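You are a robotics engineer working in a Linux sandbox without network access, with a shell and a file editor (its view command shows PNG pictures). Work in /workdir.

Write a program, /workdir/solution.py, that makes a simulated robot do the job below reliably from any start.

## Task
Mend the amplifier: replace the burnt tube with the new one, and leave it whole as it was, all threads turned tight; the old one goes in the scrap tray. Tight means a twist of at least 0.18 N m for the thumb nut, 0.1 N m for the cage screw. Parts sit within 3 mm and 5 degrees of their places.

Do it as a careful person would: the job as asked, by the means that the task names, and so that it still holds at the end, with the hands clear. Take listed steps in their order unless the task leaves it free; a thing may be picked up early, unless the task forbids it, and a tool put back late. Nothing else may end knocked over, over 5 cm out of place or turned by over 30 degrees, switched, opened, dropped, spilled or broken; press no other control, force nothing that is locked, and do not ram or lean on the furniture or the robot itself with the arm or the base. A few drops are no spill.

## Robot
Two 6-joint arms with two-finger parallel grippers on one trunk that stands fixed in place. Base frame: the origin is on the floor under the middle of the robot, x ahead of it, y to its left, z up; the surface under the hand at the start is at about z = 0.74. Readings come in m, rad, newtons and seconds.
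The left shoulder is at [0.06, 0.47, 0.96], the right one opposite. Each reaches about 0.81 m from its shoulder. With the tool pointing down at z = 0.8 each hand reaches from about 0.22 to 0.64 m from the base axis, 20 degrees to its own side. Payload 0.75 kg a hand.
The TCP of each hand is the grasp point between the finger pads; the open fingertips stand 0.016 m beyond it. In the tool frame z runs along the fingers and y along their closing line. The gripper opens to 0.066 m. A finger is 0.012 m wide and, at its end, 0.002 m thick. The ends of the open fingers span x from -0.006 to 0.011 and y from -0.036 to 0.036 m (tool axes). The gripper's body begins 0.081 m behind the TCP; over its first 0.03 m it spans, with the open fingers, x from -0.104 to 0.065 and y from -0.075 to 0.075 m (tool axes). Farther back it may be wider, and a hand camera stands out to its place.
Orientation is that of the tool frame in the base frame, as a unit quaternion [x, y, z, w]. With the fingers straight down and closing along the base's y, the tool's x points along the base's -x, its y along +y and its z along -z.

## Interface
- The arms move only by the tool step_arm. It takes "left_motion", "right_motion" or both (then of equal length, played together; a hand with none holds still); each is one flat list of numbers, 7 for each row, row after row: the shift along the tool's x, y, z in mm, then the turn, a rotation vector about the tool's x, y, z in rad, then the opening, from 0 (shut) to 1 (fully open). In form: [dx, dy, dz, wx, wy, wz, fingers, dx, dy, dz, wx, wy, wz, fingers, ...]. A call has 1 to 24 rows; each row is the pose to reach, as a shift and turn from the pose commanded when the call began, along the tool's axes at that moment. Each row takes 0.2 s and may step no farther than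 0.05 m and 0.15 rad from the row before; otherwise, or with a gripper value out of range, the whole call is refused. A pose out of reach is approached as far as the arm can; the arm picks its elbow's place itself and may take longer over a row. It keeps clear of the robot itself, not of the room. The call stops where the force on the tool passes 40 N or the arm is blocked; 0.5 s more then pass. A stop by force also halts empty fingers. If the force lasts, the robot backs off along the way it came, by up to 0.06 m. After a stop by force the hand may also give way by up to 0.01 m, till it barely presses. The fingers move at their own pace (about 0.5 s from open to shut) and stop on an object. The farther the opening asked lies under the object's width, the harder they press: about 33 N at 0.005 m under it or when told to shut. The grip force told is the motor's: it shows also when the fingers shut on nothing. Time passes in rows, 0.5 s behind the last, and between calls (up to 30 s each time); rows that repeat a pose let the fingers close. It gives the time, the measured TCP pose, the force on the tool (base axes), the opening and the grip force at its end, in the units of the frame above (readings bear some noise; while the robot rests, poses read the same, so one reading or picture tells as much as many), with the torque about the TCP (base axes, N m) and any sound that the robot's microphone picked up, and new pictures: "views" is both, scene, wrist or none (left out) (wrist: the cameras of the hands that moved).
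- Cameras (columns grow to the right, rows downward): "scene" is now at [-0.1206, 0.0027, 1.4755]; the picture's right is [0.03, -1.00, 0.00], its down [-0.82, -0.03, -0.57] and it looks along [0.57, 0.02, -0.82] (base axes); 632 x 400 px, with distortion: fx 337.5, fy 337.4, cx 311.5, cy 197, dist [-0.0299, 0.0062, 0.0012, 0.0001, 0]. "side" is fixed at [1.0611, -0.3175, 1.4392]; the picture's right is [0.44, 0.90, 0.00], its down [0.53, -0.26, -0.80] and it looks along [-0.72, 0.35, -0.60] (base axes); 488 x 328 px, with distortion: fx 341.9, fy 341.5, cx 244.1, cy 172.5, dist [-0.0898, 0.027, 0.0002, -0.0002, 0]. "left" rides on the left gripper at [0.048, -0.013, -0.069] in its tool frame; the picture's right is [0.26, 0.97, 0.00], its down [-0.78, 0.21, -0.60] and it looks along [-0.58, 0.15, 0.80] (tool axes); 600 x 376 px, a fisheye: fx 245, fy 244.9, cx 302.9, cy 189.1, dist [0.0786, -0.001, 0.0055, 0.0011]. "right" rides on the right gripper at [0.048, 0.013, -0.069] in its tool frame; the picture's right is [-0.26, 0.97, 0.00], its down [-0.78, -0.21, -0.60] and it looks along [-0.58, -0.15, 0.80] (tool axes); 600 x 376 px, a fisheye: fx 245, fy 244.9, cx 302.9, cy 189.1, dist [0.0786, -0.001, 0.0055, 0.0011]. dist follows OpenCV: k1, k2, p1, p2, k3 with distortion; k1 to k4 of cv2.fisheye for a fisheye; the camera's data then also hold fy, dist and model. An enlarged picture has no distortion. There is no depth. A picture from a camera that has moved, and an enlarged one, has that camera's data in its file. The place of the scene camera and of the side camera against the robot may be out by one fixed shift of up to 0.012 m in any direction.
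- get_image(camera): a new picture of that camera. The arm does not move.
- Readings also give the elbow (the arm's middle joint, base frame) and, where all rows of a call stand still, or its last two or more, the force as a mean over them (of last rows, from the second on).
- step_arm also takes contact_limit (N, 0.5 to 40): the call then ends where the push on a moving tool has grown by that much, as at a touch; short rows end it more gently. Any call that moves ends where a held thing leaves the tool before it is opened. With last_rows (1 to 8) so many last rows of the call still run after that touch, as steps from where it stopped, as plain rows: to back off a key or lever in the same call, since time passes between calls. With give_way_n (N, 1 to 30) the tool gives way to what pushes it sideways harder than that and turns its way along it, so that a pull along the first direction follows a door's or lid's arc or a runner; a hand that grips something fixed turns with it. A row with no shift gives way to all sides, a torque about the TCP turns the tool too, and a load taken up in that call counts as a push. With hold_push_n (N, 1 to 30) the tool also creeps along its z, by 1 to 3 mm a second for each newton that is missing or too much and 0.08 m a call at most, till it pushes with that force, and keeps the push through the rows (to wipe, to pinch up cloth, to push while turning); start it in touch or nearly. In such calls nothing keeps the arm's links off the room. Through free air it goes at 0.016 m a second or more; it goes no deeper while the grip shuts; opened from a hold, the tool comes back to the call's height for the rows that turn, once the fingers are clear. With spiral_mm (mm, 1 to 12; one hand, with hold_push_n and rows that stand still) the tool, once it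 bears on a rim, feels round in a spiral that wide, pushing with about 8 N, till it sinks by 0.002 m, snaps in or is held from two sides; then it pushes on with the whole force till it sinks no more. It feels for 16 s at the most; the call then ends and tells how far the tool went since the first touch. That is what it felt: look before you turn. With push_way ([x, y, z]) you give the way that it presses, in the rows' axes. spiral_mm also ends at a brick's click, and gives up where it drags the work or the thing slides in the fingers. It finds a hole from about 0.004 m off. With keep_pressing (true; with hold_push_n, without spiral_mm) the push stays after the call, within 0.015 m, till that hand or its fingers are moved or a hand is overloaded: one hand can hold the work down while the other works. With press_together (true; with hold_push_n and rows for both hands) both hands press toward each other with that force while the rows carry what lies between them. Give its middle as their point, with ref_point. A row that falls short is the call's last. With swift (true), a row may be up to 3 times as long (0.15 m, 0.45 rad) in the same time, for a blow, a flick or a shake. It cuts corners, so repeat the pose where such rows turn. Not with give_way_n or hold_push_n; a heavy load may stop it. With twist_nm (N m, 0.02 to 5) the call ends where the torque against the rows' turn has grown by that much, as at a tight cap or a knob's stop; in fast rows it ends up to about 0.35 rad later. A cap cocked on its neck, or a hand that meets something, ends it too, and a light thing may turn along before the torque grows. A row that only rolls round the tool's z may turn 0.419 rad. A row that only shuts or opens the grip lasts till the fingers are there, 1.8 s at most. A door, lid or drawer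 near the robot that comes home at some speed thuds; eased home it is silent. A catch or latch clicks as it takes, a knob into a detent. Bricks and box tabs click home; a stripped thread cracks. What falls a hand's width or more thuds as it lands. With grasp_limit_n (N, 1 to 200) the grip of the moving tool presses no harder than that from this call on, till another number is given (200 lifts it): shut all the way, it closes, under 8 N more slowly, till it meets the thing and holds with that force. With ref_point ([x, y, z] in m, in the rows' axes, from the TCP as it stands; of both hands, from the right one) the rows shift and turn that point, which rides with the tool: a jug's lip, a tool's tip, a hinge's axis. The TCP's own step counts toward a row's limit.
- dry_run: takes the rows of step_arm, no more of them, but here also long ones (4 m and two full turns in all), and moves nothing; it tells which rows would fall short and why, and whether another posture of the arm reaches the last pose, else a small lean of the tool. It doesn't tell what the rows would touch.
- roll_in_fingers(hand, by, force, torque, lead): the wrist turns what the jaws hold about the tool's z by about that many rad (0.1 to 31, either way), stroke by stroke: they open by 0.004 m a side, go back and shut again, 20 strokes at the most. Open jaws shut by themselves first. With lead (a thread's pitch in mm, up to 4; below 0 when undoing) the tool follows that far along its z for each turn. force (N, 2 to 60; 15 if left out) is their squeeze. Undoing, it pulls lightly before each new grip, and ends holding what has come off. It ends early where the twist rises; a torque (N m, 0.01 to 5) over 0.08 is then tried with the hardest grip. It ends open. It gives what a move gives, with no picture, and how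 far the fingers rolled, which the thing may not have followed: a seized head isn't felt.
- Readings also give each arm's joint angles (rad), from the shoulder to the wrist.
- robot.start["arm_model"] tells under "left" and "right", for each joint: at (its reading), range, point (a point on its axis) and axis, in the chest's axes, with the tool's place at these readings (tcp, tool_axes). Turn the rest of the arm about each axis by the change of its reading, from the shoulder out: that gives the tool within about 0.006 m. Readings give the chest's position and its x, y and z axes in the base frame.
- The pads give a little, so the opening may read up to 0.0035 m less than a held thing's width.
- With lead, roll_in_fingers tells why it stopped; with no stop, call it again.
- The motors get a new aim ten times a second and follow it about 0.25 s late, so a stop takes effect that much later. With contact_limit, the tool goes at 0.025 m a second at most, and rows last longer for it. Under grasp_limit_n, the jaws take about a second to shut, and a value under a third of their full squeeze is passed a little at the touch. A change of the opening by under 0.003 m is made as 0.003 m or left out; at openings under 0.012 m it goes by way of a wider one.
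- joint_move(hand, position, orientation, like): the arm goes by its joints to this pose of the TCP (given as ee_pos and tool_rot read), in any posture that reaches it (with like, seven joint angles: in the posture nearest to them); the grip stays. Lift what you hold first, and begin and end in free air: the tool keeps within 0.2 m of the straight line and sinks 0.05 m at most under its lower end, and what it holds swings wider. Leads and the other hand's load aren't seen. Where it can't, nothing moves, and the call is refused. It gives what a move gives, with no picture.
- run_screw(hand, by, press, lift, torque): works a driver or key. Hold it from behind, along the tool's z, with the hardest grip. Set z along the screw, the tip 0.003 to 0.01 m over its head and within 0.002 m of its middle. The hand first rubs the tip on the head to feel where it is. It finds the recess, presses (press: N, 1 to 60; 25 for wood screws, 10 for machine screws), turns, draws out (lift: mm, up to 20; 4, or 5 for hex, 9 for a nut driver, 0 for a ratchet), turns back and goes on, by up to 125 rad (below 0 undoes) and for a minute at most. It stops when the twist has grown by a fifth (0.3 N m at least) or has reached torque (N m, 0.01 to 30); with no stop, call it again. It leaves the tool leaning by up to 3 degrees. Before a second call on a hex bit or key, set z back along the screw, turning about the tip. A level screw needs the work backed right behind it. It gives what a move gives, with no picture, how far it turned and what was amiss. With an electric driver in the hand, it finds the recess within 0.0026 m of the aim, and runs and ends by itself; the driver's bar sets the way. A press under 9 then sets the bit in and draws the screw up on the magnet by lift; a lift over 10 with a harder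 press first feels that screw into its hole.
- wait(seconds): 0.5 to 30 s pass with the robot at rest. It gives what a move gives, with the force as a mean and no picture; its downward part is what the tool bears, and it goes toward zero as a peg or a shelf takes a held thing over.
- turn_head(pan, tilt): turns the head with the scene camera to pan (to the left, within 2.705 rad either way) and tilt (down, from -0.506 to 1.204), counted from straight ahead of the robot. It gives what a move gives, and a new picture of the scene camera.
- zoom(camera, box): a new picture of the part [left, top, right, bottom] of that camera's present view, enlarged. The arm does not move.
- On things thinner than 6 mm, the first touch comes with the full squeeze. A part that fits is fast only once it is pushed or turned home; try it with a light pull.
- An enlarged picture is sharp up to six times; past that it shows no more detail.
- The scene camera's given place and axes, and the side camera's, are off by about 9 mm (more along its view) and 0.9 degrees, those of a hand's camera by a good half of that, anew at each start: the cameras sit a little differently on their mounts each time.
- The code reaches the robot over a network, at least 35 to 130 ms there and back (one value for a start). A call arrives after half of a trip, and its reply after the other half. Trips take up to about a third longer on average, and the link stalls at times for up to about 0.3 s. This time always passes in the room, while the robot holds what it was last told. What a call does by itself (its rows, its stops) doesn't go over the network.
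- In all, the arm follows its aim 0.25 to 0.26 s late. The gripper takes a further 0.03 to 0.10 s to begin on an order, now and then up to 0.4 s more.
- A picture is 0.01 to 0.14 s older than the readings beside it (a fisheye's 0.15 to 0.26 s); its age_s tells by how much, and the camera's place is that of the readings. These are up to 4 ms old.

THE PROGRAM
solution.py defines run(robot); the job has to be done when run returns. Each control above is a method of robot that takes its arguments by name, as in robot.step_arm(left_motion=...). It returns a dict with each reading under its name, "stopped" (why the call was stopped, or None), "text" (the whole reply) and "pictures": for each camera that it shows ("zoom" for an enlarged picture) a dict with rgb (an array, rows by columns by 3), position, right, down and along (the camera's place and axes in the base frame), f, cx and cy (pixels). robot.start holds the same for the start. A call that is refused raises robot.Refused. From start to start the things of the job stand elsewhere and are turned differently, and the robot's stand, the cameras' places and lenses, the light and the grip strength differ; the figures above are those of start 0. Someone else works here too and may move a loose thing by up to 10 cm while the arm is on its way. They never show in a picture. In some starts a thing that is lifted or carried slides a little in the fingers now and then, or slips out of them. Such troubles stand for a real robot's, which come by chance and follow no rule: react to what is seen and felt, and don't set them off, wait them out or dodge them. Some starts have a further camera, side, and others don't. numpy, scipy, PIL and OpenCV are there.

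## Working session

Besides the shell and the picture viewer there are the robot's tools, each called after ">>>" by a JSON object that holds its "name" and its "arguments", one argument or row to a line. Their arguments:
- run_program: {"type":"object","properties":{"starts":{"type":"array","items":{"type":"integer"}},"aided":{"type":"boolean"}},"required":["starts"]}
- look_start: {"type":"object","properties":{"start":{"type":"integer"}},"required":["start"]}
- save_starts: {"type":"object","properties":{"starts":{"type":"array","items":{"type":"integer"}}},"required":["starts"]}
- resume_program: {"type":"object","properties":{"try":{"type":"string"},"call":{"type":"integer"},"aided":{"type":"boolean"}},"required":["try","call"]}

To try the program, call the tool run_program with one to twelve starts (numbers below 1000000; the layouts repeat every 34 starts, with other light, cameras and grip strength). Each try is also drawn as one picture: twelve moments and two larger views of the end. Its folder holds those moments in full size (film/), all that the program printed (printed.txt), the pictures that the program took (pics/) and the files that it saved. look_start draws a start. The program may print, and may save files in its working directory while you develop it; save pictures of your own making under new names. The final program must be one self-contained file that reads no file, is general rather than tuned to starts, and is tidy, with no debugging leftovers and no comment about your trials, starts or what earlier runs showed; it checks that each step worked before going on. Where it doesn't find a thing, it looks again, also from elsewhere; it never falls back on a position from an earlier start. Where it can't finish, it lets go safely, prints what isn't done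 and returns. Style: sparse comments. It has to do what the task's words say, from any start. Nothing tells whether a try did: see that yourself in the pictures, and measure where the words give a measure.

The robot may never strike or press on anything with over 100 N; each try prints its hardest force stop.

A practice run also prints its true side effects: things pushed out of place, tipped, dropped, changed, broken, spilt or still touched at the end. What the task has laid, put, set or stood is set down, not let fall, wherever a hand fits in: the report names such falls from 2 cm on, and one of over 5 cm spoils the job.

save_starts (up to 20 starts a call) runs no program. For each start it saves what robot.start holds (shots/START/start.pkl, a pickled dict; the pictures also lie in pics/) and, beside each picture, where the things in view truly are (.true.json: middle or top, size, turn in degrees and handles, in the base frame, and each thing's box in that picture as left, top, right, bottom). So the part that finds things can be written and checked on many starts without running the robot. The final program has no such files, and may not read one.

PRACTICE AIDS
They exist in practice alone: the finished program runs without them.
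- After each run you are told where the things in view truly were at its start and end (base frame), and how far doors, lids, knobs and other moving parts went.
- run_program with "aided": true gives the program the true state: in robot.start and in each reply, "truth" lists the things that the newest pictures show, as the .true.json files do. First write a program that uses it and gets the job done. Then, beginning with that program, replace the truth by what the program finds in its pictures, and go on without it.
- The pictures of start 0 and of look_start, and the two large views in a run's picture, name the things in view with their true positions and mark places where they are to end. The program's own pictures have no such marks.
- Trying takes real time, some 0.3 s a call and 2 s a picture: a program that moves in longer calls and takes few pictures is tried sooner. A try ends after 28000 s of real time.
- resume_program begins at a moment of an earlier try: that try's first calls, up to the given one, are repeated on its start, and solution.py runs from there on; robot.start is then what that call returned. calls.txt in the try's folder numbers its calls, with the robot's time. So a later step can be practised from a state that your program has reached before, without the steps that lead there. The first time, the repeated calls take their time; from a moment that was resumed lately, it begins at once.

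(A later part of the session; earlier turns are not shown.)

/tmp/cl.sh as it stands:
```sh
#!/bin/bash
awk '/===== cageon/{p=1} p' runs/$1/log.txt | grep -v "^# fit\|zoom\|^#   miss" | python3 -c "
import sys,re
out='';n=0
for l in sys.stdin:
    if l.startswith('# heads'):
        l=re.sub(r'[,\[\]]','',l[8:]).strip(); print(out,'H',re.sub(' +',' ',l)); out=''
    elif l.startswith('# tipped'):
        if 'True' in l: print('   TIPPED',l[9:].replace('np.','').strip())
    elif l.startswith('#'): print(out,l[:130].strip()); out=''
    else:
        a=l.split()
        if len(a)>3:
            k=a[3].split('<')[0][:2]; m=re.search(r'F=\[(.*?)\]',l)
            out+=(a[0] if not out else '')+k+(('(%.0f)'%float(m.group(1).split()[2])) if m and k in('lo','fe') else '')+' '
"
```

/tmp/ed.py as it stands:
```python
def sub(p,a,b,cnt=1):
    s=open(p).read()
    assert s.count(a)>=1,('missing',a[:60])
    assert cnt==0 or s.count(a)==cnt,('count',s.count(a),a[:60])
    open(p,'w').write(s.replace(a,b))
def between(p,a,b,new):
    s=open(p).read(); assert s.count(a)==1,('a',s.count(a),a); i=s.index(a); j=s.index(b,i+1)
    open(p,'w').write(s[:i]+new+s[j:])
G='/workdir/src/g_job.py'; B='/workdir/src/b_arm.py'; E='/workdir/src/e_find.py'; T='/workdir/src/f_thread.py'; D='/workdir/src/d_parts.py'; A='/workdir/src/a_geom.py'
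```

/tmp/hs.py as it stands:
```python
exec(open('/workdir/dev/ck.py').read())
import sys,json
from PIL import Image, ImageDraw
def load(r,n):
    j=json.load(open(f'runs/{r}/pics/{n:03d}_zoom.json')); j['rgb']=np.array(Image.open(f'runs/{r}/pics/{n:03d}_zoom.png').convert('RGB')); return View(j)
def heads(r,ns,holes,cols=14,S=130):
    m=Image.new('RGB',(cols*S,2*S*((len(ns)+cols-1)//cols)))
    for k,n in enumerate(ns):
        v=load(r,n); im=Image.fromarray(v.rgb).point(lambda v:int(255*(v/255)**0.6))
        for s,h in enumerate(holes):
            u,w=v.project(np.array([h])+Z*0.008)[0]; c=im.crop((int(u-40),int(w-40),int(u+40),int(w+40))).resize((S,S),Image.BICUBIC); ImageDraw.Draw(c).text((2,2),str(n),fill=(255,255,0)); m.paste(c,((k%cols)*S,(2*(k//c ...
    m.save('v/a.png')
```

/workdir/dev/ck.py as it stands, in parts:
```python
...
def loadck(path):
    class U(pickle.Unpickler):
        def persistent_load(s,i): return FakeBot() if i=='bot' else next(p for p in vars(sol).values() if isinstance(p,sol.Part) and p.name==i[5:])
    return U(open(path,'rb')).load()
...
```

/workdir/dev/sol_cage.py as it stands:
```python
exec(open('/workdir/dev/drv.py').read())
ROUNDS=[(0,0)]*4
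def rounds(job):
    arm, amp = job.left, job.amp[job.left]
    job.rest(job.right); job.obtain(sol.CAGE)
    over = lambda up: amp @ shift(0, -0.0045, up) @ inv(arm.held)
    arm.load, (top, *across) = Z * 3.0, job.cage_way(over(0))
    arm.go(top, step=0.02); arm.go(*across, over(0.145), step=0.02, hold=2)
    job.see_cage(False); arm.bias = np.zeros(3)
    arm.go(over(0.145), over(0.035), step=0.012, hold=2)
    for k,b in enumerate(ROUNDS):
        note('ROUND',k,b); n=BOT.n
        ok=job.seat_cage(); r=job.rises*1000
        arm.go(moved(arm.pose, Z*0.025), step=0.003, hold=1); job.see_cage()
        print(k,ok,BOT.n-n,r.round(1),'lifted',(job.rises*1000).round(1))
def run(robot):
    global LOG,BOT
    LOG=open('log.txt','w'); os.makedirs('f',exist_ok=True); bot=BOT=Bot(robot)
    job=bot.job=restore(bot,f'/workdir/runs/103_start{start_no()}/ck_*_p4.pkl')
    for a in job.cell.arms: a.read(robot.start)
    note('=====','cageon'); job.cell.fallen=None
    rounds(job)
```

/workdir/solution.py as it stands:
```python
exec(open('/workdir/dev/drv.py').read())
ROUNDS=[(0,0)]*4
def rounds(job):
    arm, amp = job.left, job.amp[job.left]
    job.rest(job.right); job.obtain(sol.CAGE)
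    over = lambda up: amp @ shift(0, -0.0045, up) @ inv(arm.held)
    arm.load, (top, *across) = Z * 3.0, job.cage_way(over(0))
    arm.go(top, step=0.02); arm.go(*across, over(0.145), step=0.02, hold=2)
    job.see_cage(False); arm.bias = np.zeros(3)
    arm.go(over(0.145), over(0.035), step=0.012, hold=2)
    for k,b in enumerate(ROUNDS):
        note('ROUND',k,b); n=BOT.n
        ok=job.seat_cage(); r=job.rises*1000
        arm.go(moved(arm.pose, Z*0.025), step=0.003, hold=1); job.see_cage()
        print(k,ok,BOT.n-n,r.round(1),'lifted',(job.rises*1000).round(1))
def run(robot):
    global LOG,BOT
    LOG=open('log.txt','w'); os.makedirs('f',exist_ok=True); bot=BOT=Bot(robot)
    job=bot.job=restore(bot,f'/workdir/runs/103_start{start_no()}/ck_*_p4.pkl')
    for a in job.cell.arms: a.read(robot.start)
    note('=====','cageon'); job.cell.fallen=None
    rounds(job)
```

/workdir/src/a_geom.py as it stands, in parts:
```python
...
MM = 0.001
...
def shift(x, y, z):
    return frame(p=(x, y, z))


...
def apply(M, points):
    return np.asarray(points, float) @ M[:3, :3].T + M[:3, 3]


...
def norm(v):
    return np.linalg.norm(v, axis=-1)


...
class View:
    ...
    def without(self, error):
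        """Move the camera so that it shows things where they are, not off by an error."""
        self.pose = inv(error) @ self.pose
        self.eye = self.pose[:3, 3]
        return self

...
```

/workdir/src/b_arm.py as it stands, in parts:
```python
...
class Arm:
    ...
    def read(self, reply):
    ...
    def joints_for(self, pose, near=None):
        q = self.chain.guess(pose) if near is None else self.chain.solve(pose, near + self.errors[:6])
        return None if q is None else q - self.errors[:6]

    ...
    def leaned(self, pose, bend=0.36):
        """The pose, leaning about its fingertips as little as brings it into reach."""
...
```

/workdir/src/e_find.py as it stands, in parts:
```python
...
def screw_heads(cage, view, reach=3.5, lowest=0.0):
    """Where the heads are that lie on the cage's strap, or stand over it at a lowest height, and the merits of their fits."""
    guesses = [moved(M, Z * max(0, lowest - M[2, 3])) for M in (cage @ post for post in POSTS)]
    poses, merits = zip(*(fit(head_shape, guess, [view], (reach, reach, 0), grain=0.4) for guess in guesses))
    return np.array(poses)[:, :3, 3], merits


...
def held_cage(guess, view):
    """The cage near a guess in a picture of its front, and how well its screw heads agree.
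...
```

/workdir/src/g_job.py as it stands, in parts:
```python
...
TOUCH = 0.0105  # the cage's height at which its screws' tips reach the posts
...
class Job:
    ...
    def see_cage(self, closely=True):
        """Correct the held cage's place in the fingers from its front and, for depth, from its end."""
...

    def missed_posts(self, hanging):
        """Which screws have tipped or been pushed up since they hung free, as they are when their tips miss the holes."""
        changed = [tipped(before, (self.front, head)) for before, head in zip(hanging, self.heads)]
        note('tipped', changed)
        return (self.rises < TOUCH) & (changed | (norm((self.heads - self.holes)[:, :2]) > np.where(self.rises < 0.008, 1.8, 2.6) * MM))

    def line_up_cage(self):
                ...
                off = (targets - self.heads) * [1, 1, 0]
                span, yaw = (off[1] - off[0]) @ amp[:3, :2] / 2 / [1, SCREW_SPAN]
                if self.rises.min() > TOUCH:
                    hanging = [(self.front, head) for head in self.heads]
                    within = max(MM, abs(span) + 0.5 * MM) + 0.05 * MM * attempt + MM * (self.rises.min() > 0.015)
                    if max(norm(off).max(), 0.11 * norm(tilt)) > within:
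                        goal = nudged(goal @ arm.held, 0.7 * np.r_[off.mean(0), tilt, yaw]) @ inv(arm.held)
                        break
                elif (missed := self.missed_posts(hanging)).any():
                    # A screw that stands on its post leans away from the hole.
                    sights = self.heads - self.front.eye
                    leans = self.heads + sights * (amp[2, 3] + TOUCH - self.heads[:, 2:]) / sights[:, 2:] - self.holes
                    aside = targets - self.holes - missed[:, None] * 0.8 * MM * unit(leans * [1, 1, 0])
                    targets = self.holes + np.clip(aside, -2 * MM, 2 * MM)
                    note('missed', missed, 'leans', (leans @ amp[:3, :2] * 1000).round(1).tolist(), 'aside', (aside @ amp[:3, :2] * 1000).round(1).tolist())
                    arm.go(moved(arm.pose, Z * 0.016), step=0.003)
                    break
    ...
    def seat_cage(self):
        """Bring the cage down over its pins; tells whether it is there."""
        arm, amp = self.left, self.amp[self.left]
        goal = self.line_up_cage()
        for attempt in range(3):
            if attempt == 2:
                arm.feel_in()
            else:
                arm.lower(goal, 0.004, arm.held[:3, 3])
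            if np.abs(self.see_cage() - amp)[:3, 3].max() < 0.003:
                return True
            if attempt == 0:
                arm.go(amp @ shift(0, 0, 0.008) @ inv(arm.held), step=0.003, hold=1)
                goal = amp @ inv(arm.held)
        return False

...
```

```bash
cd /workdir && /tmp/cl.sh 105_start589 | sed 's/frame.*//' | cut -c1-150
```

```text
 # ===== cageon
1go se go lo ro lo ro lo al se go pl lo(6) se go go go  H 1.47 -0.0 -6.5 156.1 -0.4 -7.5 161.2 1.3 0.4 0.2 
19go  # ROUND 0 (0, 0)
20se go  H 1.61 1.3 -4.3 31.0 0.3 -5.8 35.1 1.1 0.3 0.2 
24pl pl lo(3)  H 1.61 0.7 -2.6 17.5 -0.6 -0.6 18.1 0.1 0.1 -0.6 
29pl pl pl lo(1)  H 1.63 1.0 -0.1 18.6 -0.3 -0.7 18.6 -0. -0.1 0.2 
35lo(3)  H 1.63 1.6 1.1 15.2 0.4 -0.3 16.1 0.3 0.1 0.4 
38lo(1)  H 1.63 1.4 0.7 11.2 0.1 -0.3 12.0 0.2 0. 0.2 
41pl pl pl pl lo(2)  H 1.62 0.6 0.3 19.2 0.5 2.6 19.8 0.2 0.2 -0.1 
48pl lo(2)  H 1.62 -0.1 -0.1 18.3 -0.2 0.9 18.4 0. -0.1 0.2 
52lo(2)  H 1.61 -0.0 -0.1 14.2 -0.3 0.7 14.4 0. 0. 0.3 
55lo(2)  H 1.63 0.2 -0.1 10.8 -0.0 0.5 11.1 0.1 0. 0.3 
58lo(2)  H 1.64 -0.2 -0.1 8.5 -0.7 0.8 8.9 0.1 -0.1 0.3 
61lo(0)  H 1.6 -0.1 -0.2 5.8 -0.1 -0.2 7.3 0.4 -0. 0.3 
64lo(4)  H 1.49 -0.0 -0.6 0.4 -0.2 0.0 2.0 0.4 0.1 0.1 
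67go  H 1.62 1.8 -0.5 17.0 1.4 -0.1 22.7 1.5 -0.1 -0.1 
 # ROUND 1 (0, 0)
 H 1.62 1.9 -1.1 17.9 1.5 0.2 23.1 1.4 0. -0.1 
72pl lo(1)  H 1.63 0.2 1.1 16.8 -0.2 1.3 20.0 0.9 0.2 -0.1 
76lo(2)  H 1.63 0.3 1.5 11.7 -0.1 1.8 15.1 0.9 0.2 -0.1 
79pl lo(2)  H 1.62 0.4 -0.2 18.5 -0.1 0.0 18.4 -0. -0.2 0.1 
83lo(2)  H 1.62 0.5 0.0 13.4 0.1 -0.1 13.5 0. -0.1 0.1 
86lo(2)  H 1.64 0.5 0.2 10.5 -0.0 0.3 10.5 0. -0.2 -0. 
89lo(2)  H 1.62 0.2 -0.6 8.9 -0.3 -0.1 8.3 -0.1 -0.3 0.1 
92lo(2)  H 1.6 0.1 -0.9 6.7 -0.1 -0.3 7.5 0.2 -0.1 -0.1 
95lo(5)  H 1.49 0.1 -0.6 0.6 -0.1 -0.1 0.2 -0.1 0.1 0.1 
98go  H 1.63 2.0 -0.5 16.7 1.5 2.4 22.2 1.5 0. -0.3 
 # ROUND 2 (0, 0)
 H 1.63 2.1 -0.3 17.0 1.6 2.5 22.6 1.5 0.2 -0.4 
103pl pl pl pl pl pl pl lo(1)  H 1.63 0.3 -1.5 15.5 -0.2 -1.4 18.8 0.9 -0.2 0.1 
113lo(3)  H 1.62 0.7 -0.7 12.7 0.3 -0.8 16.6 1. -0. 0.2 
116pl pl pl lo(1)  H 1.61 -0.2 0.3 12.3 -0.5 0.6 13.3 0.3 -0.9 0. 
122pl pl pl pl pl pl pl lo(1)  H 1.63 -0.5 1.7 19.9 -0.7 1.6 21.7 0.5 -0. 0.1 
132lo(2)  H 1.63 -0.3 1.0 16.4 -0.9 0.4 18.3 0.5 0.1 0.3 
135lo(3)  H 1.62 -0.8 0.9 13.2 -1.1 0.3 15.0 0.5 0. 0.2 
138pl pl lo(2)  H 1.62 1.7 -0.3 17.0 1.4 -0.9 17.6 0.2 0.1 0.2 
143lo(1)  H 1.63 1.4 -0.0 12.1 1.0 -0.3 12.3 0. 0. 0.2 
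146pl pl pl lo(2)  H 1.63 -0.0 1.9 17.0 -0.7 2.1 17.5 0.1 -0. 0.2 
152pl pl pl pl pl pl pl lo(-8)  H 1.61 -1.2 -1.7 19.1 -1.8 -1.0 16.8 -0.6 -0.1 0.1 
162lo(-2)  H 1.62 0.1 -2.0 15.4 -0.2 -1.6 12.3 -0.8 -0.2 0.2 
165pl pl pl lo(2)  H 1.62 1.8 0.6 19.0 1.4 0.5 20.2 0.3 -0.1 0.3 
171lo(3)  H 1.61 1.4 0.4 15.8 1.1 -0.3 17.4 0.4 0.1 0.3 
174lo(2)  H 1.63 1.5 0.9 12.1 1.1 0.3 13.4 0.3 -0. 0.2 
177pl pl pl pl pl pl pl lo(2)  H 1.62 -0.1 0.8 18.4 -0.7 -0.5 19.2 0.2 -0. 0.3 
187lo(1)  H 1.63 -1.5 0.7 13.2 -1.8 -0.5 13.2 0. 0. 0.4 
190pl pl lo(2)  H 1.62 0.4 -1.2 20.5 0.1 -0.7 21.6 0.3 0.1 -0. 
195lo(2)  H 1.61 0.5 -0.8 16.9 0.1 -0.2 17.7 0.2 0. -0. 
198lo(-2)  H 1.63 0.2 -0.1 11.5 0.1 0.4 11.4 -0. -0.1 -0. 
201lo(1)  H 1.64 1.0 0.8 11.1 0.6 0.7 12.3 0.3 0.2 -0.1 
204lo(2)  H 1.63 0.5 0.3 8.8 0.4 0.8 9.9 0.3 0.1 0. 
207lo(2)  H 1.62 0.2 -0.5 6.2 -0.1 -0.3 6.1 -0. -0.1 -0.2 
210lo(4)  H 1.49 -0.0 -0.4 0.4 -0.1 0.2 0.3 -0. -0.2 -0.1 
213go  H 1.61 2.0 -0.8 20.9 1.6 2.0 20.3 -0.1 -0.5 -0.5 
 # ROUND 3 (0, 0)
 H 1.6 2.0 -0.1 20.6 1.7 2.0 20.9 0.1 -0.5 -0.4 
218pl lo(2)  H 1.6 0.4 -0.5 19.6 -0.0 -0.1 21.5 0.5 0.1 -0. 
222lo(3)  H 1.63 -0.1 -0.5 14.1 -0.5 -0.4 16.3 0.6 0.3 0.1 
225pl lo(2)  H 1.61 0.1 -1.2 20.7 -0.3 -0.3 20.7 -0. -0.2 -0.1 
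229lo(2)  H 1.6 0.4 0.2 16.5 -0.0 0.6 16.9 0.1 -0.2 -0.1 
232lo(2)  H 1.61 0.2 0.1 13.1 -0.3 1.0 13.2 0. -0.2 -0.1 
235lo(2)  H 1.61 0.1 0.5 11.8 -0.4 1.1 11.9 0. -0.2 -0.1 
238pl pl lo(2)  H 1.61 0.3 -1.1 17.5 -0.2 -0.2 18.2 0.2 -0. -0.2 
243lo(1)  H 1.63 -0.7 -1.8 11.9 -1.1 -0.9 12.4 0.1 -0.1 -0.2 
246pl lo(4)  H 1.63 1.0 -0.2 17.6 0.5 -0.0 18.8 0.3 0.1 0. 
250lo(2)  H 1.63 1.0 -0.3 12.7 0.7 -0.3 13.7 0.3 0.1 0. 
253lo(3)  H 1.62 0.5 -0.5 9.3 0.1 -0.2 10.3 0.3 0.2 0. 
256lo(3)  H 1.62 0.1 -0.8 6.7 -0.4 -0.0 7.7 0.3 0.2 -0.2 
259lo(2)  H 1.63 0.0 -0.3 5.8 -0.2 -0.5 6.2 0.1 0.1 -0. 
262lo(5)  H 1.47 0.1 -0.3 0.3 0.1 0.2 0.2 -0. -0.1 -0. 
265go  H 1.62 2.3 -1.8 19.9 1.7 -0.1 20.3 0.1 -0.6 -0.2 
```

```bash
cd /workdir && cat > /tmp/e2.py <<'E'
exec(open('/tmp/ed.py').read())
sub(G,'''    def missed_posts(self, hanging):''','''    def missed_posts(self, hanging, targets):''')
sub(G,'''        return (self.rises < TOUCH) & (changed | (norm((self.heads - self.holes)[:, :2]) > np.where(self.rises < 0.008, 1.8, 2.6) * MM))''',
'''        apart = np.minimum(*(norm((self.heads - places)[:, :2]) for places in (self.holes, targets)))
        return (self.rises < TOUCH) & (changed | (apart > np.where(self.rises < 0.008, 1.8, 2.6) * MM))''')
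sub(G,"self.missed_posts(hanging))","self.missed_posts(hanging, targets))")
sub(G,"            if np.abs(self.see_cage() - amp)[:3, 3].max() < 0.003:","            if max(norm((self.see_cage() - amp)[:2, 3]), *self.rises) < 0.004:")
E
python /tmp/e2.py && python - <<'E'
s=open('/workdir/dev/sol_cage.py').read()
s=s.replace("ROUNDS=[(0,0)]*4","ROUNDS=[(0,2.2),(0,-2.2),(2.2,0)]").replace("    for k,b in enumerate(ROUNDS):\n","    holes=job.holes.copy()\n    for k,b in enumerate(ROUNDS):\n        job.holes=holes+amp[:3,:2]@np.array(b)*MM\n")
open('/workdir/dev/sol_cage.py','w').write(s)
E
cp dev/sol_cage.py solution.py
```

```text
(no output)
```

>>> {"name": "resume_program", "arguments": {
  "try": "103_start589",
  "call": 567
}}

```text
start 589: the program ran to its end; ended at 2271 s after 1111 calls; force stops 0; side effects: pa cage is still touched; picture: runs/106_start589/film.png
truly, at the start (base frame, m): tube retainer bar middle [0.409, -0.016, 0.879], turned -90.0 degrees; tube cage middle [0.409, -0.04, 0.873], turned -90.0 degrees; rectifier tube middle [0.409, -0.106, 0.838], turned -90.0 degrees; tube middle [0.409, -0.052, 0.842], turned -90.0 degrees; tube middle [0.284, -0.078, 0.755], turned 104.0 degrees; thumb nut middle [0.409, -0.016, 0.893], turned -90.0 degrees; cage screw middle [0.409, 0.068, 0.916], turned -90.0 degrees; cage screw middle [0.409, -0.148, 0.916], turned -90.0 degrees; burnt tube middle [0.409, 0.02, 0.842], turned -90.0 degrees; scrap top [0.414, -0.411, 0.744], turned -58.0 degrees; cross screwdriver middle [0.46, -0.255, 0.755], turned 0.0 degrees; tube power amplifier middle [0.445, -0.04, 0.829], turned -90.0 degrees; scrap tray middle [0.414, -0.411, 0.756], turned -58.0 degrees; leaflet middle [0.704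, -0.029, 0.873], turned -82.0 degrees
truly, at the end (base frame, m): tube retainer bar middle [0.409, -0.016, 0.879], turned -91.0 degrees; tube cage middle [0.419, -0.045, 0.889], turned -86.0 degrees; rectifier tube middle [0.409, -0.106, 0.838], turned -90.0 degrees; tube middle [0.409, -0.052, 0.842], turned -90.0 degrees; tube middle [0.409, 0.02, 0.842], turned -91.0 degrees; thumb nut middle [0.409, -0.016, 0.893], turned -27.0 degrees; cage screw middle [0.411, 0.059, 0.939], turned 106.0 degrees; cage screw middle [0.39, -0.345, 0.748], turned -74.0 degrees; burnt tube middle [0.407, -0.41, 0.759], turned 144.0 degrees; scrap top [0.414, -0.411, 0.744], turned -58.0 degrees; tube power amplifier middle [0.445, -0.04, 0.829], turned -90.0 degrees; cross screwdriver middle [0.46, -0.255, 0.755], turned 0.0 degrees; scrap tray middle [0.414, -0.411, 0.756], turned -58.0 degrees; leaflet middle [0.704, -0.029, 0.873], turned -82.0 degrees
restored /workdir/runs/103_start589/ck_1026.8_p4.pkl
0 False 401 [3.4 7. ] lifted [23.4 25.9]
1 False 396 [20.  28.3] lifted [39.  46.1]
2 False 295 [18.3 26.8] lifted [33.2 38.2]
```

```bash
cd /workdir && /tmp/cl.sh 106_start589 | sed 's/frame.*//' | cut -c1-150 | awk '/missed|ROUND|TIPPED/{ if(p2)print p2; if(p1)print p1; p1="";p2=""; print; next} {p2=p1;p1=$0}' | head -120
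```

```text
 # ===== cageon
1go se go lo ro lo ro lo al se go pl lo(7) se go go go  H 1.54 -1.2 -6.2 149.6 -1.7 -7.2 153.2 1. 0.5 0.1 
19go  # ROUND 0 (0, 2.2)
35lo(4)  H 1.63 0.8 1.0 8.2 1.3 1.5 10.3 0.6 0.3 -0.1 
38lo(0)  H 1.62 0.5 1.4 7.5 1.4 3.5 8.1 0.2 0.2 -0.4 
 # missed [False  True] leans [[1.0, -1.6], [0.8, 1.1]] aside [[0.0, 0.0], [-0.5, -0.6]]
62lo(4)  H 1.6 -0.8 1.7 8.4 0.5 1.0 8.2 -0. 0.1 0.2 
65lo(4)  H 1.59 -1.1 2.3 8.1 0.5 1.6 8.0 -0. -0. 0.2 
   TIPPED [False_, True_]
 # missed [False  True] leans [[-0.6, -0.1], [-0.1, -1.0]] aside [[0.0, 0.0], [-0.4, 0.2]]
85lo(3)  H 1.61 -1.3 0.5 10.7 0.4 1.5 8.9 -0.5 0.1 0.2 
88lo(3)  H 1.61 -1.8 2.1 8.7 0.5 2.8 7.9 -0.2 -0. 0.1 
 # missed [ True  True] leans [[-1.4, 0.3], [-0.1, 0.2]] aside [[0.8, -0.1], [-0.2, -0.6]]
128lo(1)  H 1.64 -0.3 -0.3 8.5 0.8 2.2 8.1 -0.1 -0. -0.3 
131lo(2)  H 1.61 0.0 0.6 7.8 1.1 3.0 7.8 0. -0.1 -0.4 
   TIPPED [True_, False_]
 # missed [ True  True] leans [[0.5, -2.1], [0.5, 0.3]] aside [[0.6, 0.6], [-0.9, -1.0]]
160lo(2)  H 1.61 -0.1 2.2 8.1 0.2 1.2 8.6 0.1 0.1 0.1 
163lo(3)  H 1.6 0.4 2.5 7.9 0.7 2.2 8.1 0.1 0.1 0.1 
 # missed [ True False] leans [[0.8, -0.1], [0.2, -0.2]] aside [[-0.2, 0.7], [-0.9, -1.0]]
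185lo(2)  H 1.62 -0.9 1.6 9.3 -0.8 0.3 9.3 -0. 0.1 0.7 
188lo(4)  H 1.58 -1.1 3.5 8.1 -0.0 3.7 7.6 -0.1 -0.2 0.2 
   TIPPED [False_, True_]
 # missed [ True  True] leans [[-0.6, 1.0], [-0.7, 0.8]] aside [[0.2, 0.0], [-0.3, -1.6]]
215lo(4)  H 1.63 -0.1 2.2 8.2 0.4 -0.3 7.4 -0.2 -0.1 0.4 
218lo(5)  H 1.6 0.4 3.4 7.6 -0.4 0.9 6.5 -0.3 -0. 0.7 
   TIPPED [False_, True_]
 # missed [ True  True] leans [[0.9, 0.5], [-1.4, -3.2]] aside [[-0.5, -0.4], [-0.0, -0.9]]
245lo(1)  H 1.62 -1.1 -1.1 10.1 0.2 -1.6 8.8 -0.4 0.1 0.1 
248lo(1)  H 1.63 0.2 0.6 7.8 -0.2 -2.3 6.0 -0.5 -0.3 0.4 
   TIPPED [True_, False_]
 # missed [ True False] leans [[0.7, -2.1], [-1.2, -6.9]] aside [[-0.7, 0.4], [-0.0, -0.9]]
272lo(2)  H 1.62 -1.1 2.3 8.3 -0.5 1.8 8.1 -0.1 0.3 0.1 
275lo(6)  H 1.57 -0.8 3.9 8.1 -0.1 4.2 8.0 -0. -0. -0. 
 # missed [ True  True] leans [[-0.4, 1.4], [-0.6, 1.6]] aside [[-0.5, -0.4], [0.3, -1.6]]
317lo(5)  H 1.62 0.9 0.2 8.3 0.3 -2.2 7.0 -0.3 0.3 0.4 
320lo(4)  H 1.32 0.2 -0.3 3.1 0.1 -2.2 0.6 -0.7 -0.5 0.1 
   TIPPED [True_, True_]
 # missed [ True  True] leans [[1.0, -4.8], [-0.9, -6.8]] aside [[-0.6, 0.4], [0.4, -0.8]]
354lo(2)  H 1.22 2.7 0.7 12.6 -1.8 -1.3 12.9 0.1 0.3 0.5 
357lo(2)  H 1.27 2.6 0.7 10.0 -2.0 -1.3 10.4 0.1 0.4 0.4 
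 # missed [ True False] leans [[2.7, 0.2], [-2.0, -1.4]] aside [[-1.4, 0.3], [0.4, -0.8]]
377lo(1)  H 1.16 -0.9 -0.0 13.6 -2.4 0.2 12.6 -0.3 -0. 0.1 
380lo(2)  H 1.09 -4.5 3.4 9.1 -2.2 1.4 9.0 -0. 0.1 0.2 
   TIPPED [True_, False_]
 # missed [ True False] leans [[-4.3, 1.9], [-2.5, -0.2]] aside [[-0.7, 0.0], [0.4, -0.8]]
389lo(1)  H 1.33 3.6 0.1 13.1 -1.9 -0.4 12.7 -0.1 0.3 0.5 
392lo(3)  H 1.28 3.6 -0.4 9.3 -1.0 -1.1 9.3 0. 0.4 0.5 
 # missed [ True False] leans [[3.8, -1.6], [-1.3, -2.3]] aside [[-1.4, 0.3], [0.4, -0.8]]
415fe(8)  H 1.12 -6.1 -3.7 3.4 -2.7 4.9 7.0 1. -0.5 -1.2 
418go  H 1.09 2.5 -14.8 23.4 -0.5 0.2 25.9 0.6 1. -3.3 
 # ROUND 1 (0, -2.2)
454lo(2)  H 1.22 0.6 1.4 9.1 -1.2 1.1 9.5 0.1 0.3 0.9 
457lo(1)  H 1.04 -0.9 6.4 7.3 0.4 2.9 7.7 0.1 0.2 1. 
   TIPPED [True_, True_]
 # missed [ True  True] leans [[-0.3, 3.1], [-0.3, 0.1]] aside [[0.1, -0.8], [0.8, -0.2]]
487lo(2)  H 1.15 1.2 -0.5 7.8 -0.3 1.2 8.1 0.1 -0.1 0.3 
490lo(2)  H 1.26 -0.4 1.5 3.9 -0.1 1.8 4.9 0.3 0.2 -0.1 
   TIPPED [True_, False_]
 # missed [ True  True] leans [[0.4, -3.0], [-1.1, -2.7]] aside [[-0.0, -0.0], [1.1, 0.5]]
521lo(2)  H 1.23 1.8 -0.3 8.3 -0.8 1.6 8.9 0.1 -0. 0.4 
524lo(2)  H 1.13 0.9 0.0 7.3 -0.5 2.1 8.1 0.2 0. 0.6 
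   TIPPED [True_, False_]
 # missed [ True False] leans [[1.5, -3.2], [-1.1, -0.4]] aside [[-0.4, 0.7], [1.1, 0.5]]
568lo(2)  H 1.2 0.9 0.5 7.6 -0.2 0.9 8.1 0.1 0. 0.6 
571lo(2)  H 1.05 -1.3 2.0 4.2 -0.2 1.9 5.6 0.4 0.4 0.2 
   TIPPED [True_, False_]
 # missed [ True  True] leans [[-0.5, -2.5], [-1.2, -2.6]] aside [[-0.2, 1.5], [1.4, 1.2]]
592lo(2)  H 1.22 2.1 1.6 11.9 -0.7 2.8 12.6 0.2 0.4 0.2 
595lo(0)  H 1.2 3.6 1.3 9.9 -0.5 2.9 10.7 0.2 0.3 0.3 
 # missed [ True False] leans [[3.7, 0.6], [-0.4, 3.1]] aside [[-1.0, 1.4], [1.4, 1.2]]
606lo(3)  H 1.2 0.4 1.2 10.3 -0.8 1.6 10.9 0.1 0.4 0.5 
609lo(3)  H 1.09 -1.9 5.8 8.8 -0.8 2.5 9.0 0.1 0.3 0.5 
   TIPPED [True_, False_]
 # missed [ True False] leans [[-1.6, 4.0], [-1.1, 1.0]] aside [[-0.7, 0.6], [1.4, 1.2]]
671pl pl lo(3)  H 1.19 0.7 0.7 16.3 -0.7 2.4 17.2 0.3 0.2 0.3 
676lo(0)  H 1.2 -2.0 4.5 10.5 -1.0 1.6 11.5 0.3 0. 0.2 
   TIPPED [True_, False_]
 # missed [ True False] leans [[-2.0, 4.5], [-0.8, 2.6]] aside [[-0.4, -0.1], [1.4, 1.2]]
693lo(3)  H 1.17 1.7 -1.8 9.6 0.6 1.9 10.7 0.3 0. -0.2 
696lo(1)  H 1.2 1.5 -1.7 7.1 0.2 1.9 7.2 0. 0.2 -0.1 
 # missed [ True False] leans [[2.1, -5.0], [-0.5, -1.4]] aside [[-0.7, 0.6], [1.4, 1.2]]
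699go pl pl pl pl lo(1)  H 1.13 1.7 -0.6 14.5 0.1 2.5 15.6 0.3 0. -0.3 
707lo(2)  H 1.09 -0.2 3.0 10.4 0.4 2.5 11.3 0.2 0.2 -0.1 
   TIPPED [True_, False_]
 # missed [ True False] leans [[-0.2, 3.0], [0.6, 3.3]] aside [[-0.6, -0.2], [1.4, 1.2]]
721lo(-2)  H 1.18 2.2 -1.7 12.2 -2.2 2.8 12.0 -0.1 -0.3 -0.4 
724lo(0)  H 1.15 0.7 -0.5 10.0 -0.9 3.7 10.9 0.2 -0. -0.4 
   TIPPED [True_, False_]
 # missed [ True False] leans [[0.8, -1.0], [-0.8, 4.1]] aside [[-1.1, 0.5], [1.4, 1.2]]
737lo(2)  H 1.09 0.0 2.6 11.0 0.1 2.4 12.7 0.4 0.1 -0.2 
740lo(1)  H 1.24 5.0 -1.7 9.3 -0.4 2.5 10.9 0.4 0. -0.2 
   TIPPED [True_, False_]
 # missed [ True False] leans [[5.2, -2.8], [-0.3, 2.8]] aside [[-1.8, 0.9], [1.4, 1.2]]
811fe(6)  H 0.74 -0.7 -5.2 20.0 2.6 9.7 28.3 2.1 2.2 -4.6 
814go  H 0.67 -2.7 -15.3 39.0 3.4 5.6 46.1 1.9 0.4 -4.9 
 # ROUND 2 (2.2, 0)
```

```bash
cd /workdir && python - <<'E'
import glob,re,ast,numpy as np
np.set_printoptions(linewidth=200,suppress=True,precision=2)
F=[];L=[]
for f in sorted(glob.glob('runs/09*/log.txt')+glob.glob('runs/10*/log.txt')):
    t=open(f).read()
    if '===== amp' not in t: continue
    P=[np.array(ast.literal_eval(re.search(r'(\[\[.*?\]\])',l)[1])).ravel() for l in t.splitlines() if l.startswith('# posts')]
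    if len(P)>1: F.append(P[0]); print(f[5:-8],P[0],np.abs(P[1:]).max(1))
print(np.mean(F,0),np.std(F,0))
E
python - <<'E'
exec(open('/tmp/hs.py').read())
np.set_printoptions(linewidth=200,suppress=True,precision=2)
for r,ck,ns in (('102_start650','103_start650',(63,201,360,422,481,486,606)),('102_start646','103_start646',(63,215,327,386,507,512,634))):
    job=loadck(_g.glob(f'runs/{ck}/ck_*_amp.pkl')[0]); amp=job.amp[job.left]
    v=load(r,ns[0]).without(job.head_error); print(r,'seat heads',((sol.screw_heads(amp,v)[0]-job.holes)@amp[:3,:2]*1000).ravel())
    for n in ns[1:]:
        v=load(r,n).without(job.head_error); M,q=fit(sol.posts_shape,amp,[v],(4,4,0),(0,0,1.3),0.4)
        print(n,round(q,2),((apply(M@inv(amp),job.holes)-job.holes)@amp[:3,:2]*1000).ravel())
E
```

```text
093_start595 [-1.02 -0.08 -0.83 -0.08] [0. 0. 0. 0.]
093_start596 [-0.91  0.11 -0.65  0.11] [0. 0. 0. 0.]
093_start597 [-0.93  0.17 -0.83  0.17] [0. 0. 0. 0.]
093_start599 [-0.63  0.01 -0.83  0.01] [0. 0. 0. 0.]
093_start605 [-1.05  0.02 -1.07  0.02] [0. 0.]
093_start616 [-0.51 -0.29 -0.37 -0.14] [0.08 0.07 0.11 0.17]
093_start620 [-0.51 -0.22 -0.63 -0.22] [0.   0.   0.24 0.17]
093_start623 [-1.28  0.01 -1.1   0.01] [0. 0. 0. 0.]
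093_start626 [-0.85 -0.07 -0.8  -0.07] [0. 0. 0. 0.]
093_start627 [-0.8  -0.2  -0.76 -0.2 ] [0. 0. 0. 0.]
093_start630 [-1.09 -0.1  -0.79 -0.1 ] [0.26 0.23 0.23 0.  ]
103_start452 [-1.05 -0.05 -0.81 -0.05] [0.   0.3  0.25 0.27]
103_start521 [-0.23 -0.07  0.03 -0.07] [0. 0. 0. 0.]
103_start589 [-1.19 -0.09 -0.79 -0.09] [0.   0.   0.   0.18]
103_start596 [-0.88  0.06 -0.62  0.06] [0. 0. 0. 0.]
103_start640 [-0.88 -0.08 -0.97 -0.08] [0.   0.2  0.16 0.  ]
103_start646 [-0.74 -0.24 -1.1  -0.24] [0.27 0.24 0.31 0.25]
103_start647 [-1.33  0.05 -0.72  0.05] [0. 0. 0. 0.]
103_start650 [-0.97 -0.63 -0.33  0.01] [0.   0.   0.15 0.29]
[-0.89 -0.09 -0.74 -0.05] [0.27 0.17 0.27 0.11]
102_start650 seat heads [-0.02 -0.03 -0.02 -0.01]
201 0.73 [-0.17 -1.21 -0.17 -0.3 ]
360 0.73 [-0.28 -1.35 -0.28 -0.29]
422 0.73 [-0.32 -1.2  -0.32 -0.4 ]
481 0.64 [-0.05 -0.76 -0.05 -0.23]
486 0.73 [-0.28 -1.23 -0.29 -0.34]
606 0.73 [-0.39 -1.28 -0.39 -0.29]
102_start646 seat heads [ 0.03 -0.02  0.01 -0.02]
215 0.76 [ 0.22 -0.82  0.21 -1.34]
327 0.76 [ 0.32 -0.73  0.32 -1.32]
386 0.76 [ 0.19 -0.77  0.19 -1.33]
507 0.63 [ 0.77 -1.34  0.77 -0.46]
512 0.76 [ 0.14 -0.85  0.14 -1.36]
634 0.76 [ 0.27 -0.77  0.27 -1.35]
```

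```bash
cd /workdir && cat > /tmp/re.py <<'E'
exec(open('/tmp/hs.py').read())
np.set_printoptions(linewidth=200,suppress=True,precision=1)
def replay(r,ck,ns):
    job=loadck(_g.glob(f'runs/{ck}/ck_*_p4.pkl')[0]); amp=job.amp[job.left]; arm=job.right
    def endv(n):
        v=load(r,n); v.owner=arm; v.joints=arm.joints_for(arm.leaned(job.amp[arm]@sol.END_VIEW,0.5)); return v
    view=endv(61)
    cage = fit(sol.cage_frame_shape, job.amp[arm], [view], (7, 7, 7), (2, 1, 2), 0.6)[0]
    M,q=fit(sol.cage_face_shape, cage, [view], (2, 2, 2), (1, 1, 1), 0.3); err=M@inv(amp); print('end merit',q,gap(job.end_error,err)*1000)
    cage=amp@shift(0,0,0.017)
    for n in ns:
        views=[endv(n-1).without(err),load(r,n).without(job.head_error)]
        cage,merit=sol.held_cage(cage,views[-1])
        cage=fit(sol.cage_frame_shape,cage,views,(2,7,7),(2.5,1,1.5),0.6)[0]; cage,q=fit(sol.cage_face_shape,cage,views,(2,2,2),(1,1,1),0.3)
        heads=sol.screw_heads(cage,views[-1],lowest=amp[2,3]+0.006)[0]; P=np.array([(cage@p)[:3,3] for p in sol.POSTS])
        print(n,round(merit,2),round(q,2),(np.c_[(heads-job.holes)@amp[:3,:2],P[:,2]-amp[2,3]]*1000).ravel(),np.degrees(gap(amp,cage)[3:]@amp[:3,:3]),'frame',((P-job.holes)@amp[:3,:2]*1000).ravel())
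E
python - <<'E'
exec(open('/tmp/re.py').read())
replay('102_start650','103_start650',(644,647,650,653,656,659,677,680,683,698,701,704,711,714,717,720,723,740,743,746,757,760,763))
replay('102_start646','103_start646',(681,684,687,690,694,704,707,710,713,716,734,737,740,743,746,749))
E
```

```text
Traceback (most recent call last):
  File "<stdin>", line 2, in <module>
  File "<string>", line 7, in replay
  File "<string>", line 6, in endv
  File "<string>", line 5, in load
FileNotFoundError: [Errno 2] No such file or directory: 'runs/102_start650/pics/061_zoom.json'
```

```bash
cd /workdir && ls runs/102_start650/pics | grep -E "^0(5[5-9]|6[0-5])" | grep png | tr '\n' ' '; sed -i 's/view=endv(61)/view=endv(int(sorted(_g.glob(f"runs\/{r}\/pics\/0*_zoom.png"))[0].split("\/")[-1][:3]))/' /tmp/re.py; python - <<'E'
exec(open('/tmp/re.py').read())
replay('102_start650','103_start650',(644,647,650,653,656,659,677,680,683,698,701,704,711,714,717,720,723,740,743,746,757,760,763))
replay('102_start646','103_start646',(681,684,687,690,694,704,707,710,713,716,734,737,740,743,746,749))
E
```

```text
059_zoom.png 062_zoom.png 063_zoom.png end merit 0.4942345264403011 [ 17.1 -27.8  -7.9 -17.5 -18.   25.8]
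644 1.65 0.58 [ 0.5  1.8 14.5  1.1  1.  14. ] [-0.3  0.1 -0.4] frame [0.3 2.2 0.3 0.4]
647 1.65 0.58 [1.1 1.9 9.3 1.2 0.9 9.9] [-0.1 -0.2 -0.6] frame [0.7 2.5 0.7 0.2]
650 1.66 0.57 [ 1.1  2.7  6.9 -0.4 -0.   7.3] [-0.1 -0.1 -0.4] frame [0.4 2.2 0.4 0.7]
653 1.63 0.56 [0.5 2.1 6.  0.  0.1 3.9] [-0.4  0.6 -0.2] frame [0.9 1.5 1.  0.5]
656 1.61 0.52 [-0.8  1.3  3.6  0.1 -0.1 -0.6] [-2.   1.1  0.1] frame [0.4 1.5 0.4 1.8]
659 1.64 0.58 [-0.9  1.6 10.9  0.2  0.7  7.5] [-0.5  0.9 -0.5] frame [0.4 2.5 0.4 0.6]
677 1.65 0.57 [ 1.   1.5 14.1  2.   0.8 15.3] [ 0.2 -0.3 -0.3] frame [0.9 2.7 1.  1.4]
680 1.65 0.57 [ 1.3  2.4  9.5  1.9  1.1 10.9] [-0.  -0.4 -0.2] frame [0.5 2.8 0.5 1.9]
683 1.69 0.58 [1.4 3.3 7.  0.7 2.7 6.4] [-0.1  0.2 -0.2] frame [0.8 2.3 0.8 1.2]
698 1.64 0.58 [ 1.2  2.3 13.6  2.5  0.9 13.8] [ 0.1 -0.  -0.4] frame [1.1 2.8 1.1 1.2]
701 1.65 0.58 [1.3 2.9 8.7 2.1 1.2 9.5] [ 0.1 -0.2 -0.3] frame [0.9 2.9 0.9 1.7]
704 1.68 0.53 [1.2 2.9 7.8 0.3 2.3 5.7] [-0.8  0.6 -0.2] frame [1.  2.8 1.  1.8]
711 1.65 0.57 [ 0.8  1.8 15.5  0.2  0.8 13.7] [-0.3  0.5 -0.4] frame [0.8 3.  0.9 1.2]
714 1.63 0.58 [ 0.6  2.  10.8  0.1  1.1  8.9] [-0.3  0.5 -0.4] frame [0.6 3.1 0.6 1.6]
717 1.65 0.58 [0.9 3.8 8.  0.2 0.1 5.6] [-0.4  0.7 -0.6] frame [0.6 3.  0.6 0.8]
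720 1.65 0.57 [0.9 3.4 6.9 0.2 0.2 4.5] [-0.6  0.7 -0.4] frame [1.  2.6 1.  0.9]
723 1.64 0.58 [0.8 2.6 5.9 0.1 0.1 3.8] [-0.5  0.6 -0.3] frame [1.1 2.1 1.2 0.7]
740 1.64 0.57 [ 1.2  2.9  9.4  2.   0.1 10.1] [-0.1 -0.2 -0.6] frame [1.5 3.3 1.6 1. ]
743 1.64 0.58 [1.8 3.9 7.9 2.6 2.1 7.7] [ 0.   0.  -0.5] frame [2.2 3.3 2.3 1.3]
746 1.67 0.57 [1.3 3.5 8.1 1.  2.9 3.9] [-0.2  1.1 -0.5] frame [1.9 2.9 1.9 0.9]
757 1.64 0.57 [ 0.2  1.5 14.4  0.4  0.9 14. ] [-0.   0.1 -0.2] frame [1.  2.2 1.1 1.2]
760 1.64 0.58 [0.  1.7 9.5 0.2 1.1 9. ] [-0.1  0.1 -0.2] frame [0.8 2.7 0.9 1.9]
763 1.66 0.58 [ 0.2 -0.2  7.4  1.6  2.2  7.2] [0.1 0.  0.2] frame [1.  0.7 1.  1.5]
end merit 0.2645570893907321 [-11.5   3.8  16.5  -1.7  19.4   3.2]
681 1.63 0.48 [ 0.7  0.2 15.8 -0.6  1.2 14.5] [0.2 0.3 0.4] frame [0.1 0.2 0.1 2.3]
684 1.64 0.5 [ 0.4  0.4 11.9 -0.7  0.7 11.5] [0.1 0.1 0.5] frame [-0.2  0.1 -0.2  2.4]
687 1.64 0.49 [-0.8  3.   8.5 -0.4  1.1  7.1] [0.2 0.4 0.5] frame [ 0.2 -0.   0.1  2.3]
690 1.56 0.5 [-1.7  5.   4.7 -0.1 -0.1  4.1] [-0.2  0.1  0.2] frame [0.1 0.6 0.1 1.9]
694 1.63 0.48 [ 0.2  1.9 13.9 -0.8  1.7 13.2] [ 0.4  0.2 -0.3] frame [0.4 1.7 0.3 1.1]
704 1.63 0.49 [-0.   2.3 16.3 -1.1  2.9 14.5] [0.1 0.5 0. ] frame [-0.1  1.5 -0.2  2.1]
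707 1.64 0.49 [ 0.3  1.7 13.4 -1.1  1.1 12.8] [ 0.3  0.2 -0.2] frame [-0.   1.2 -0.1  1. ]
710 1.64 0.5 [ 0.2  1.9  9.8 -1.1  1.5  8.9] [ 0.3  0.2 -0.3] frame [-0.1  1.3 -0.1  0.9]
713 1.63 0.49 [-0.4  1.3  8.  -0.3 -0.3  7.1] [ 0.2  0.2 -0.2] frame [-0.4  1.6 -0.5  1.3]
716 1.6 0.5 [-2.7  0.9  6.8 -0.5 -1.   5.6] [ 0.2  0.3 -0.3] frame [0.2 0.8 0.1 0.1]
734 1.62 0.47 [-0.3  0.7 14.  -0.2  0.4 14. ] [0.3 0.  0. ] frame [0.8 1.1 0.8 1.7]
737 1.63 0.48 [-0.8  1.8  9.8 -0.2  1.7  9.6] [ 0.  0. -0.] frame [0.6 2.1 0.6 2.4]
740 1.61 0.48 [-0.5  0.8  8.4 -0.1  2.7  8.5] [ 0.3 -0.   0. ] frame [0.5 1.1 0.4 1.7]
743 1.65 0.49 [-0.5 -0.2  3.5 -0.1  4.9  2.8] [-0.4  0.2 -0. ] frame [-0.4  2.2 -0.5  2.6]
746 1.63 0.49 [-0.5 -0.2  4.8 -0.5  0.2  8.7] [-0.5 -1.1 -0.2] frame [-2.1  1.1 -2.2  1. ]
749 1.03 0.47 [ 0.1 -1.4  7.3  2.6  5.5 10.1] [-0.4 -0.7  0.2] frame [-1.1 -0.3 -1.1  1.1]
```

```bash
cd /workdir && grep -n "^class View" -A62 src/a_geom.py; ls runs/102_start650/pics | grep png | head -64 | tr '\n' ' '; ls shots | tr '\n' ' ' | cut -c1-400
```

```text
177:class View:
178-    """A picture with its lens; the owner turns the told camera pose into the true one."""
179-
180-    tube = None
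181-
182-    def __init__(self, picture, owner=None):
183-        self.rgb = picture['rgb']
184-        self.size = np.array(self.rgb.shape[1::-1])
185-        self.focal = np.array([picture['f'], picture.get('fy', picture['f'])])
186-        self.centre = np.array([picture['cx'], picture['cy']])
187-        self.model, self.dist = picture.get('model'), picture.get('dist')
188-        axes = np.array([picture['right'], picture['down'], picture['along']]).T
189-        self.told = frame(square_up(axes), picture['position'])
190-        self.owner = owner
191-        if owner:
192-            self.joints, self.opening = owner.q.copy(), owner.width
193-        self.cache = {}
194-        self.update()
195-
196-    def update(self):
197-        self.pose = self.owner.camera_pose(self) if self.owner else self.told
198-        self.eye = self.pose[:3, 3]
199-        self.tool = self.owner.pose_at(self.joints) if self.owner else None
200-
201-    def without(self, error):
202-        """Move the camera so that it shows things where they are, not off by an error."""
203-        self.pose = inv(error) @ self.pose
204-        self.eye = self.pose[:3, 3]
205-        return self
206-
207-    @property
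208-    def grey(self):
209-        return cv2.cvtColor(self.rgb, cv2.COLOR_RGB2GRAY).astype(np.float32)
210-
211-    def hides(self, points):
212-        """Which points the camera's own fingers, or a tube in them, stand in front of."""
213-        if self.tool is None:
214-            return np.zeros(len(points), bool)
215-        eye, points = apply(inv(self.tool), self.eye), apply(inv(self.tool), points)
216-        way = points - eye
217-        share = np.minimum(np.linspace(0.03, 0.16, 44) / norm(way)[:, None], 0.99)
218-        samples = eye + way[:, None] * share[..., None]
219-        hidden = in_fingers(samples, self.opening)
220-        if self.tube is not None:
221-            samples = apply(inv(self.tube), samples)
222-            hidden |= (norm(samples[..., :2]) < 0.018) & (np.abs(samples[..., 2] - 0.031) < 0.046)
223-        return hidden.any(1)
224-
225-    @cached_property
226-    def fingers(self):
227-        """A mask of the pixels that show the camera's own fingers."""
228-        width, height = self.size
229-        if self.tool is None:
230-            return np.zeros((height, width), np.uint8)
231-        uv = np.stack(np.meshgrid(np.arange(3, width, 6), np.arange(3, height, 6)), -1)
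232-        mask = self.hides(self.eye + self.rays(uv).reshape(-1, 3)).reshape(uv.shape[:2]).astype(np.uint8)
233-        return cv2.resize(cv2.dilate(mask, np.ones((3, 3))), (width, height), interpolation=cv2.INTER_NEAREST)
234-
235-    def lens(self, P):
236-        k = self.dist
237-        if self.model == 'fisheye':
238-            r = np.hypot(P[..., 0], P[..., 1]) + 1e-12
239-            t = np.arctan2(r, P[..., 2])
000_left.png 000_right.png 000_scene.png 000_side.png 006_left.png 007_right.png 010_left.png 011_right.png 013_left.png 014_right.png 017_left.png 018_right.png 020_left.png 021_right.png 024_left.png 025_right.png 027_left.png 028_right.png 032_left.png 033_right.png 036_left.png 037_right.png 039_left.png 040_right.png 043_left.png 044_right.png 046_left.png 047_right.png 050_left.png 051_right.png 053_left.png 054_right.png 059_zoom.png 062_zoom.png 063_zoom.png 070_zoom.png 072_zoom.png 074_zoom.png 1021_zoom.png 1023_zoom.png 1025_zoom.png 1050_zoom.png 1052_zoom.png 1054_zoom.png 1078_zoom.png 1080_zoom.png 1082_zoom.png 1089_zoom.png 1091_zoom.png 1093_zoom.png 1118_zoom.png 1120_zoom.png 1122_zoom.png 1146_zoom.png 1148_zoom.png 1150_zoom.png 1174_zoom.png 1176_zoom.png 1179_zoom.png 117_zoom.png 1203_zoom.png 1205_zoom.png 1207_zoom.png 120_zoom.png 0 1 10 11 12 13 14 15 16 17 18 19 2 20 21 22 23 24 25 26 27 28 29 3 30 31 32 33 4 5 6 68 69 7 72 8 83 9 
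```

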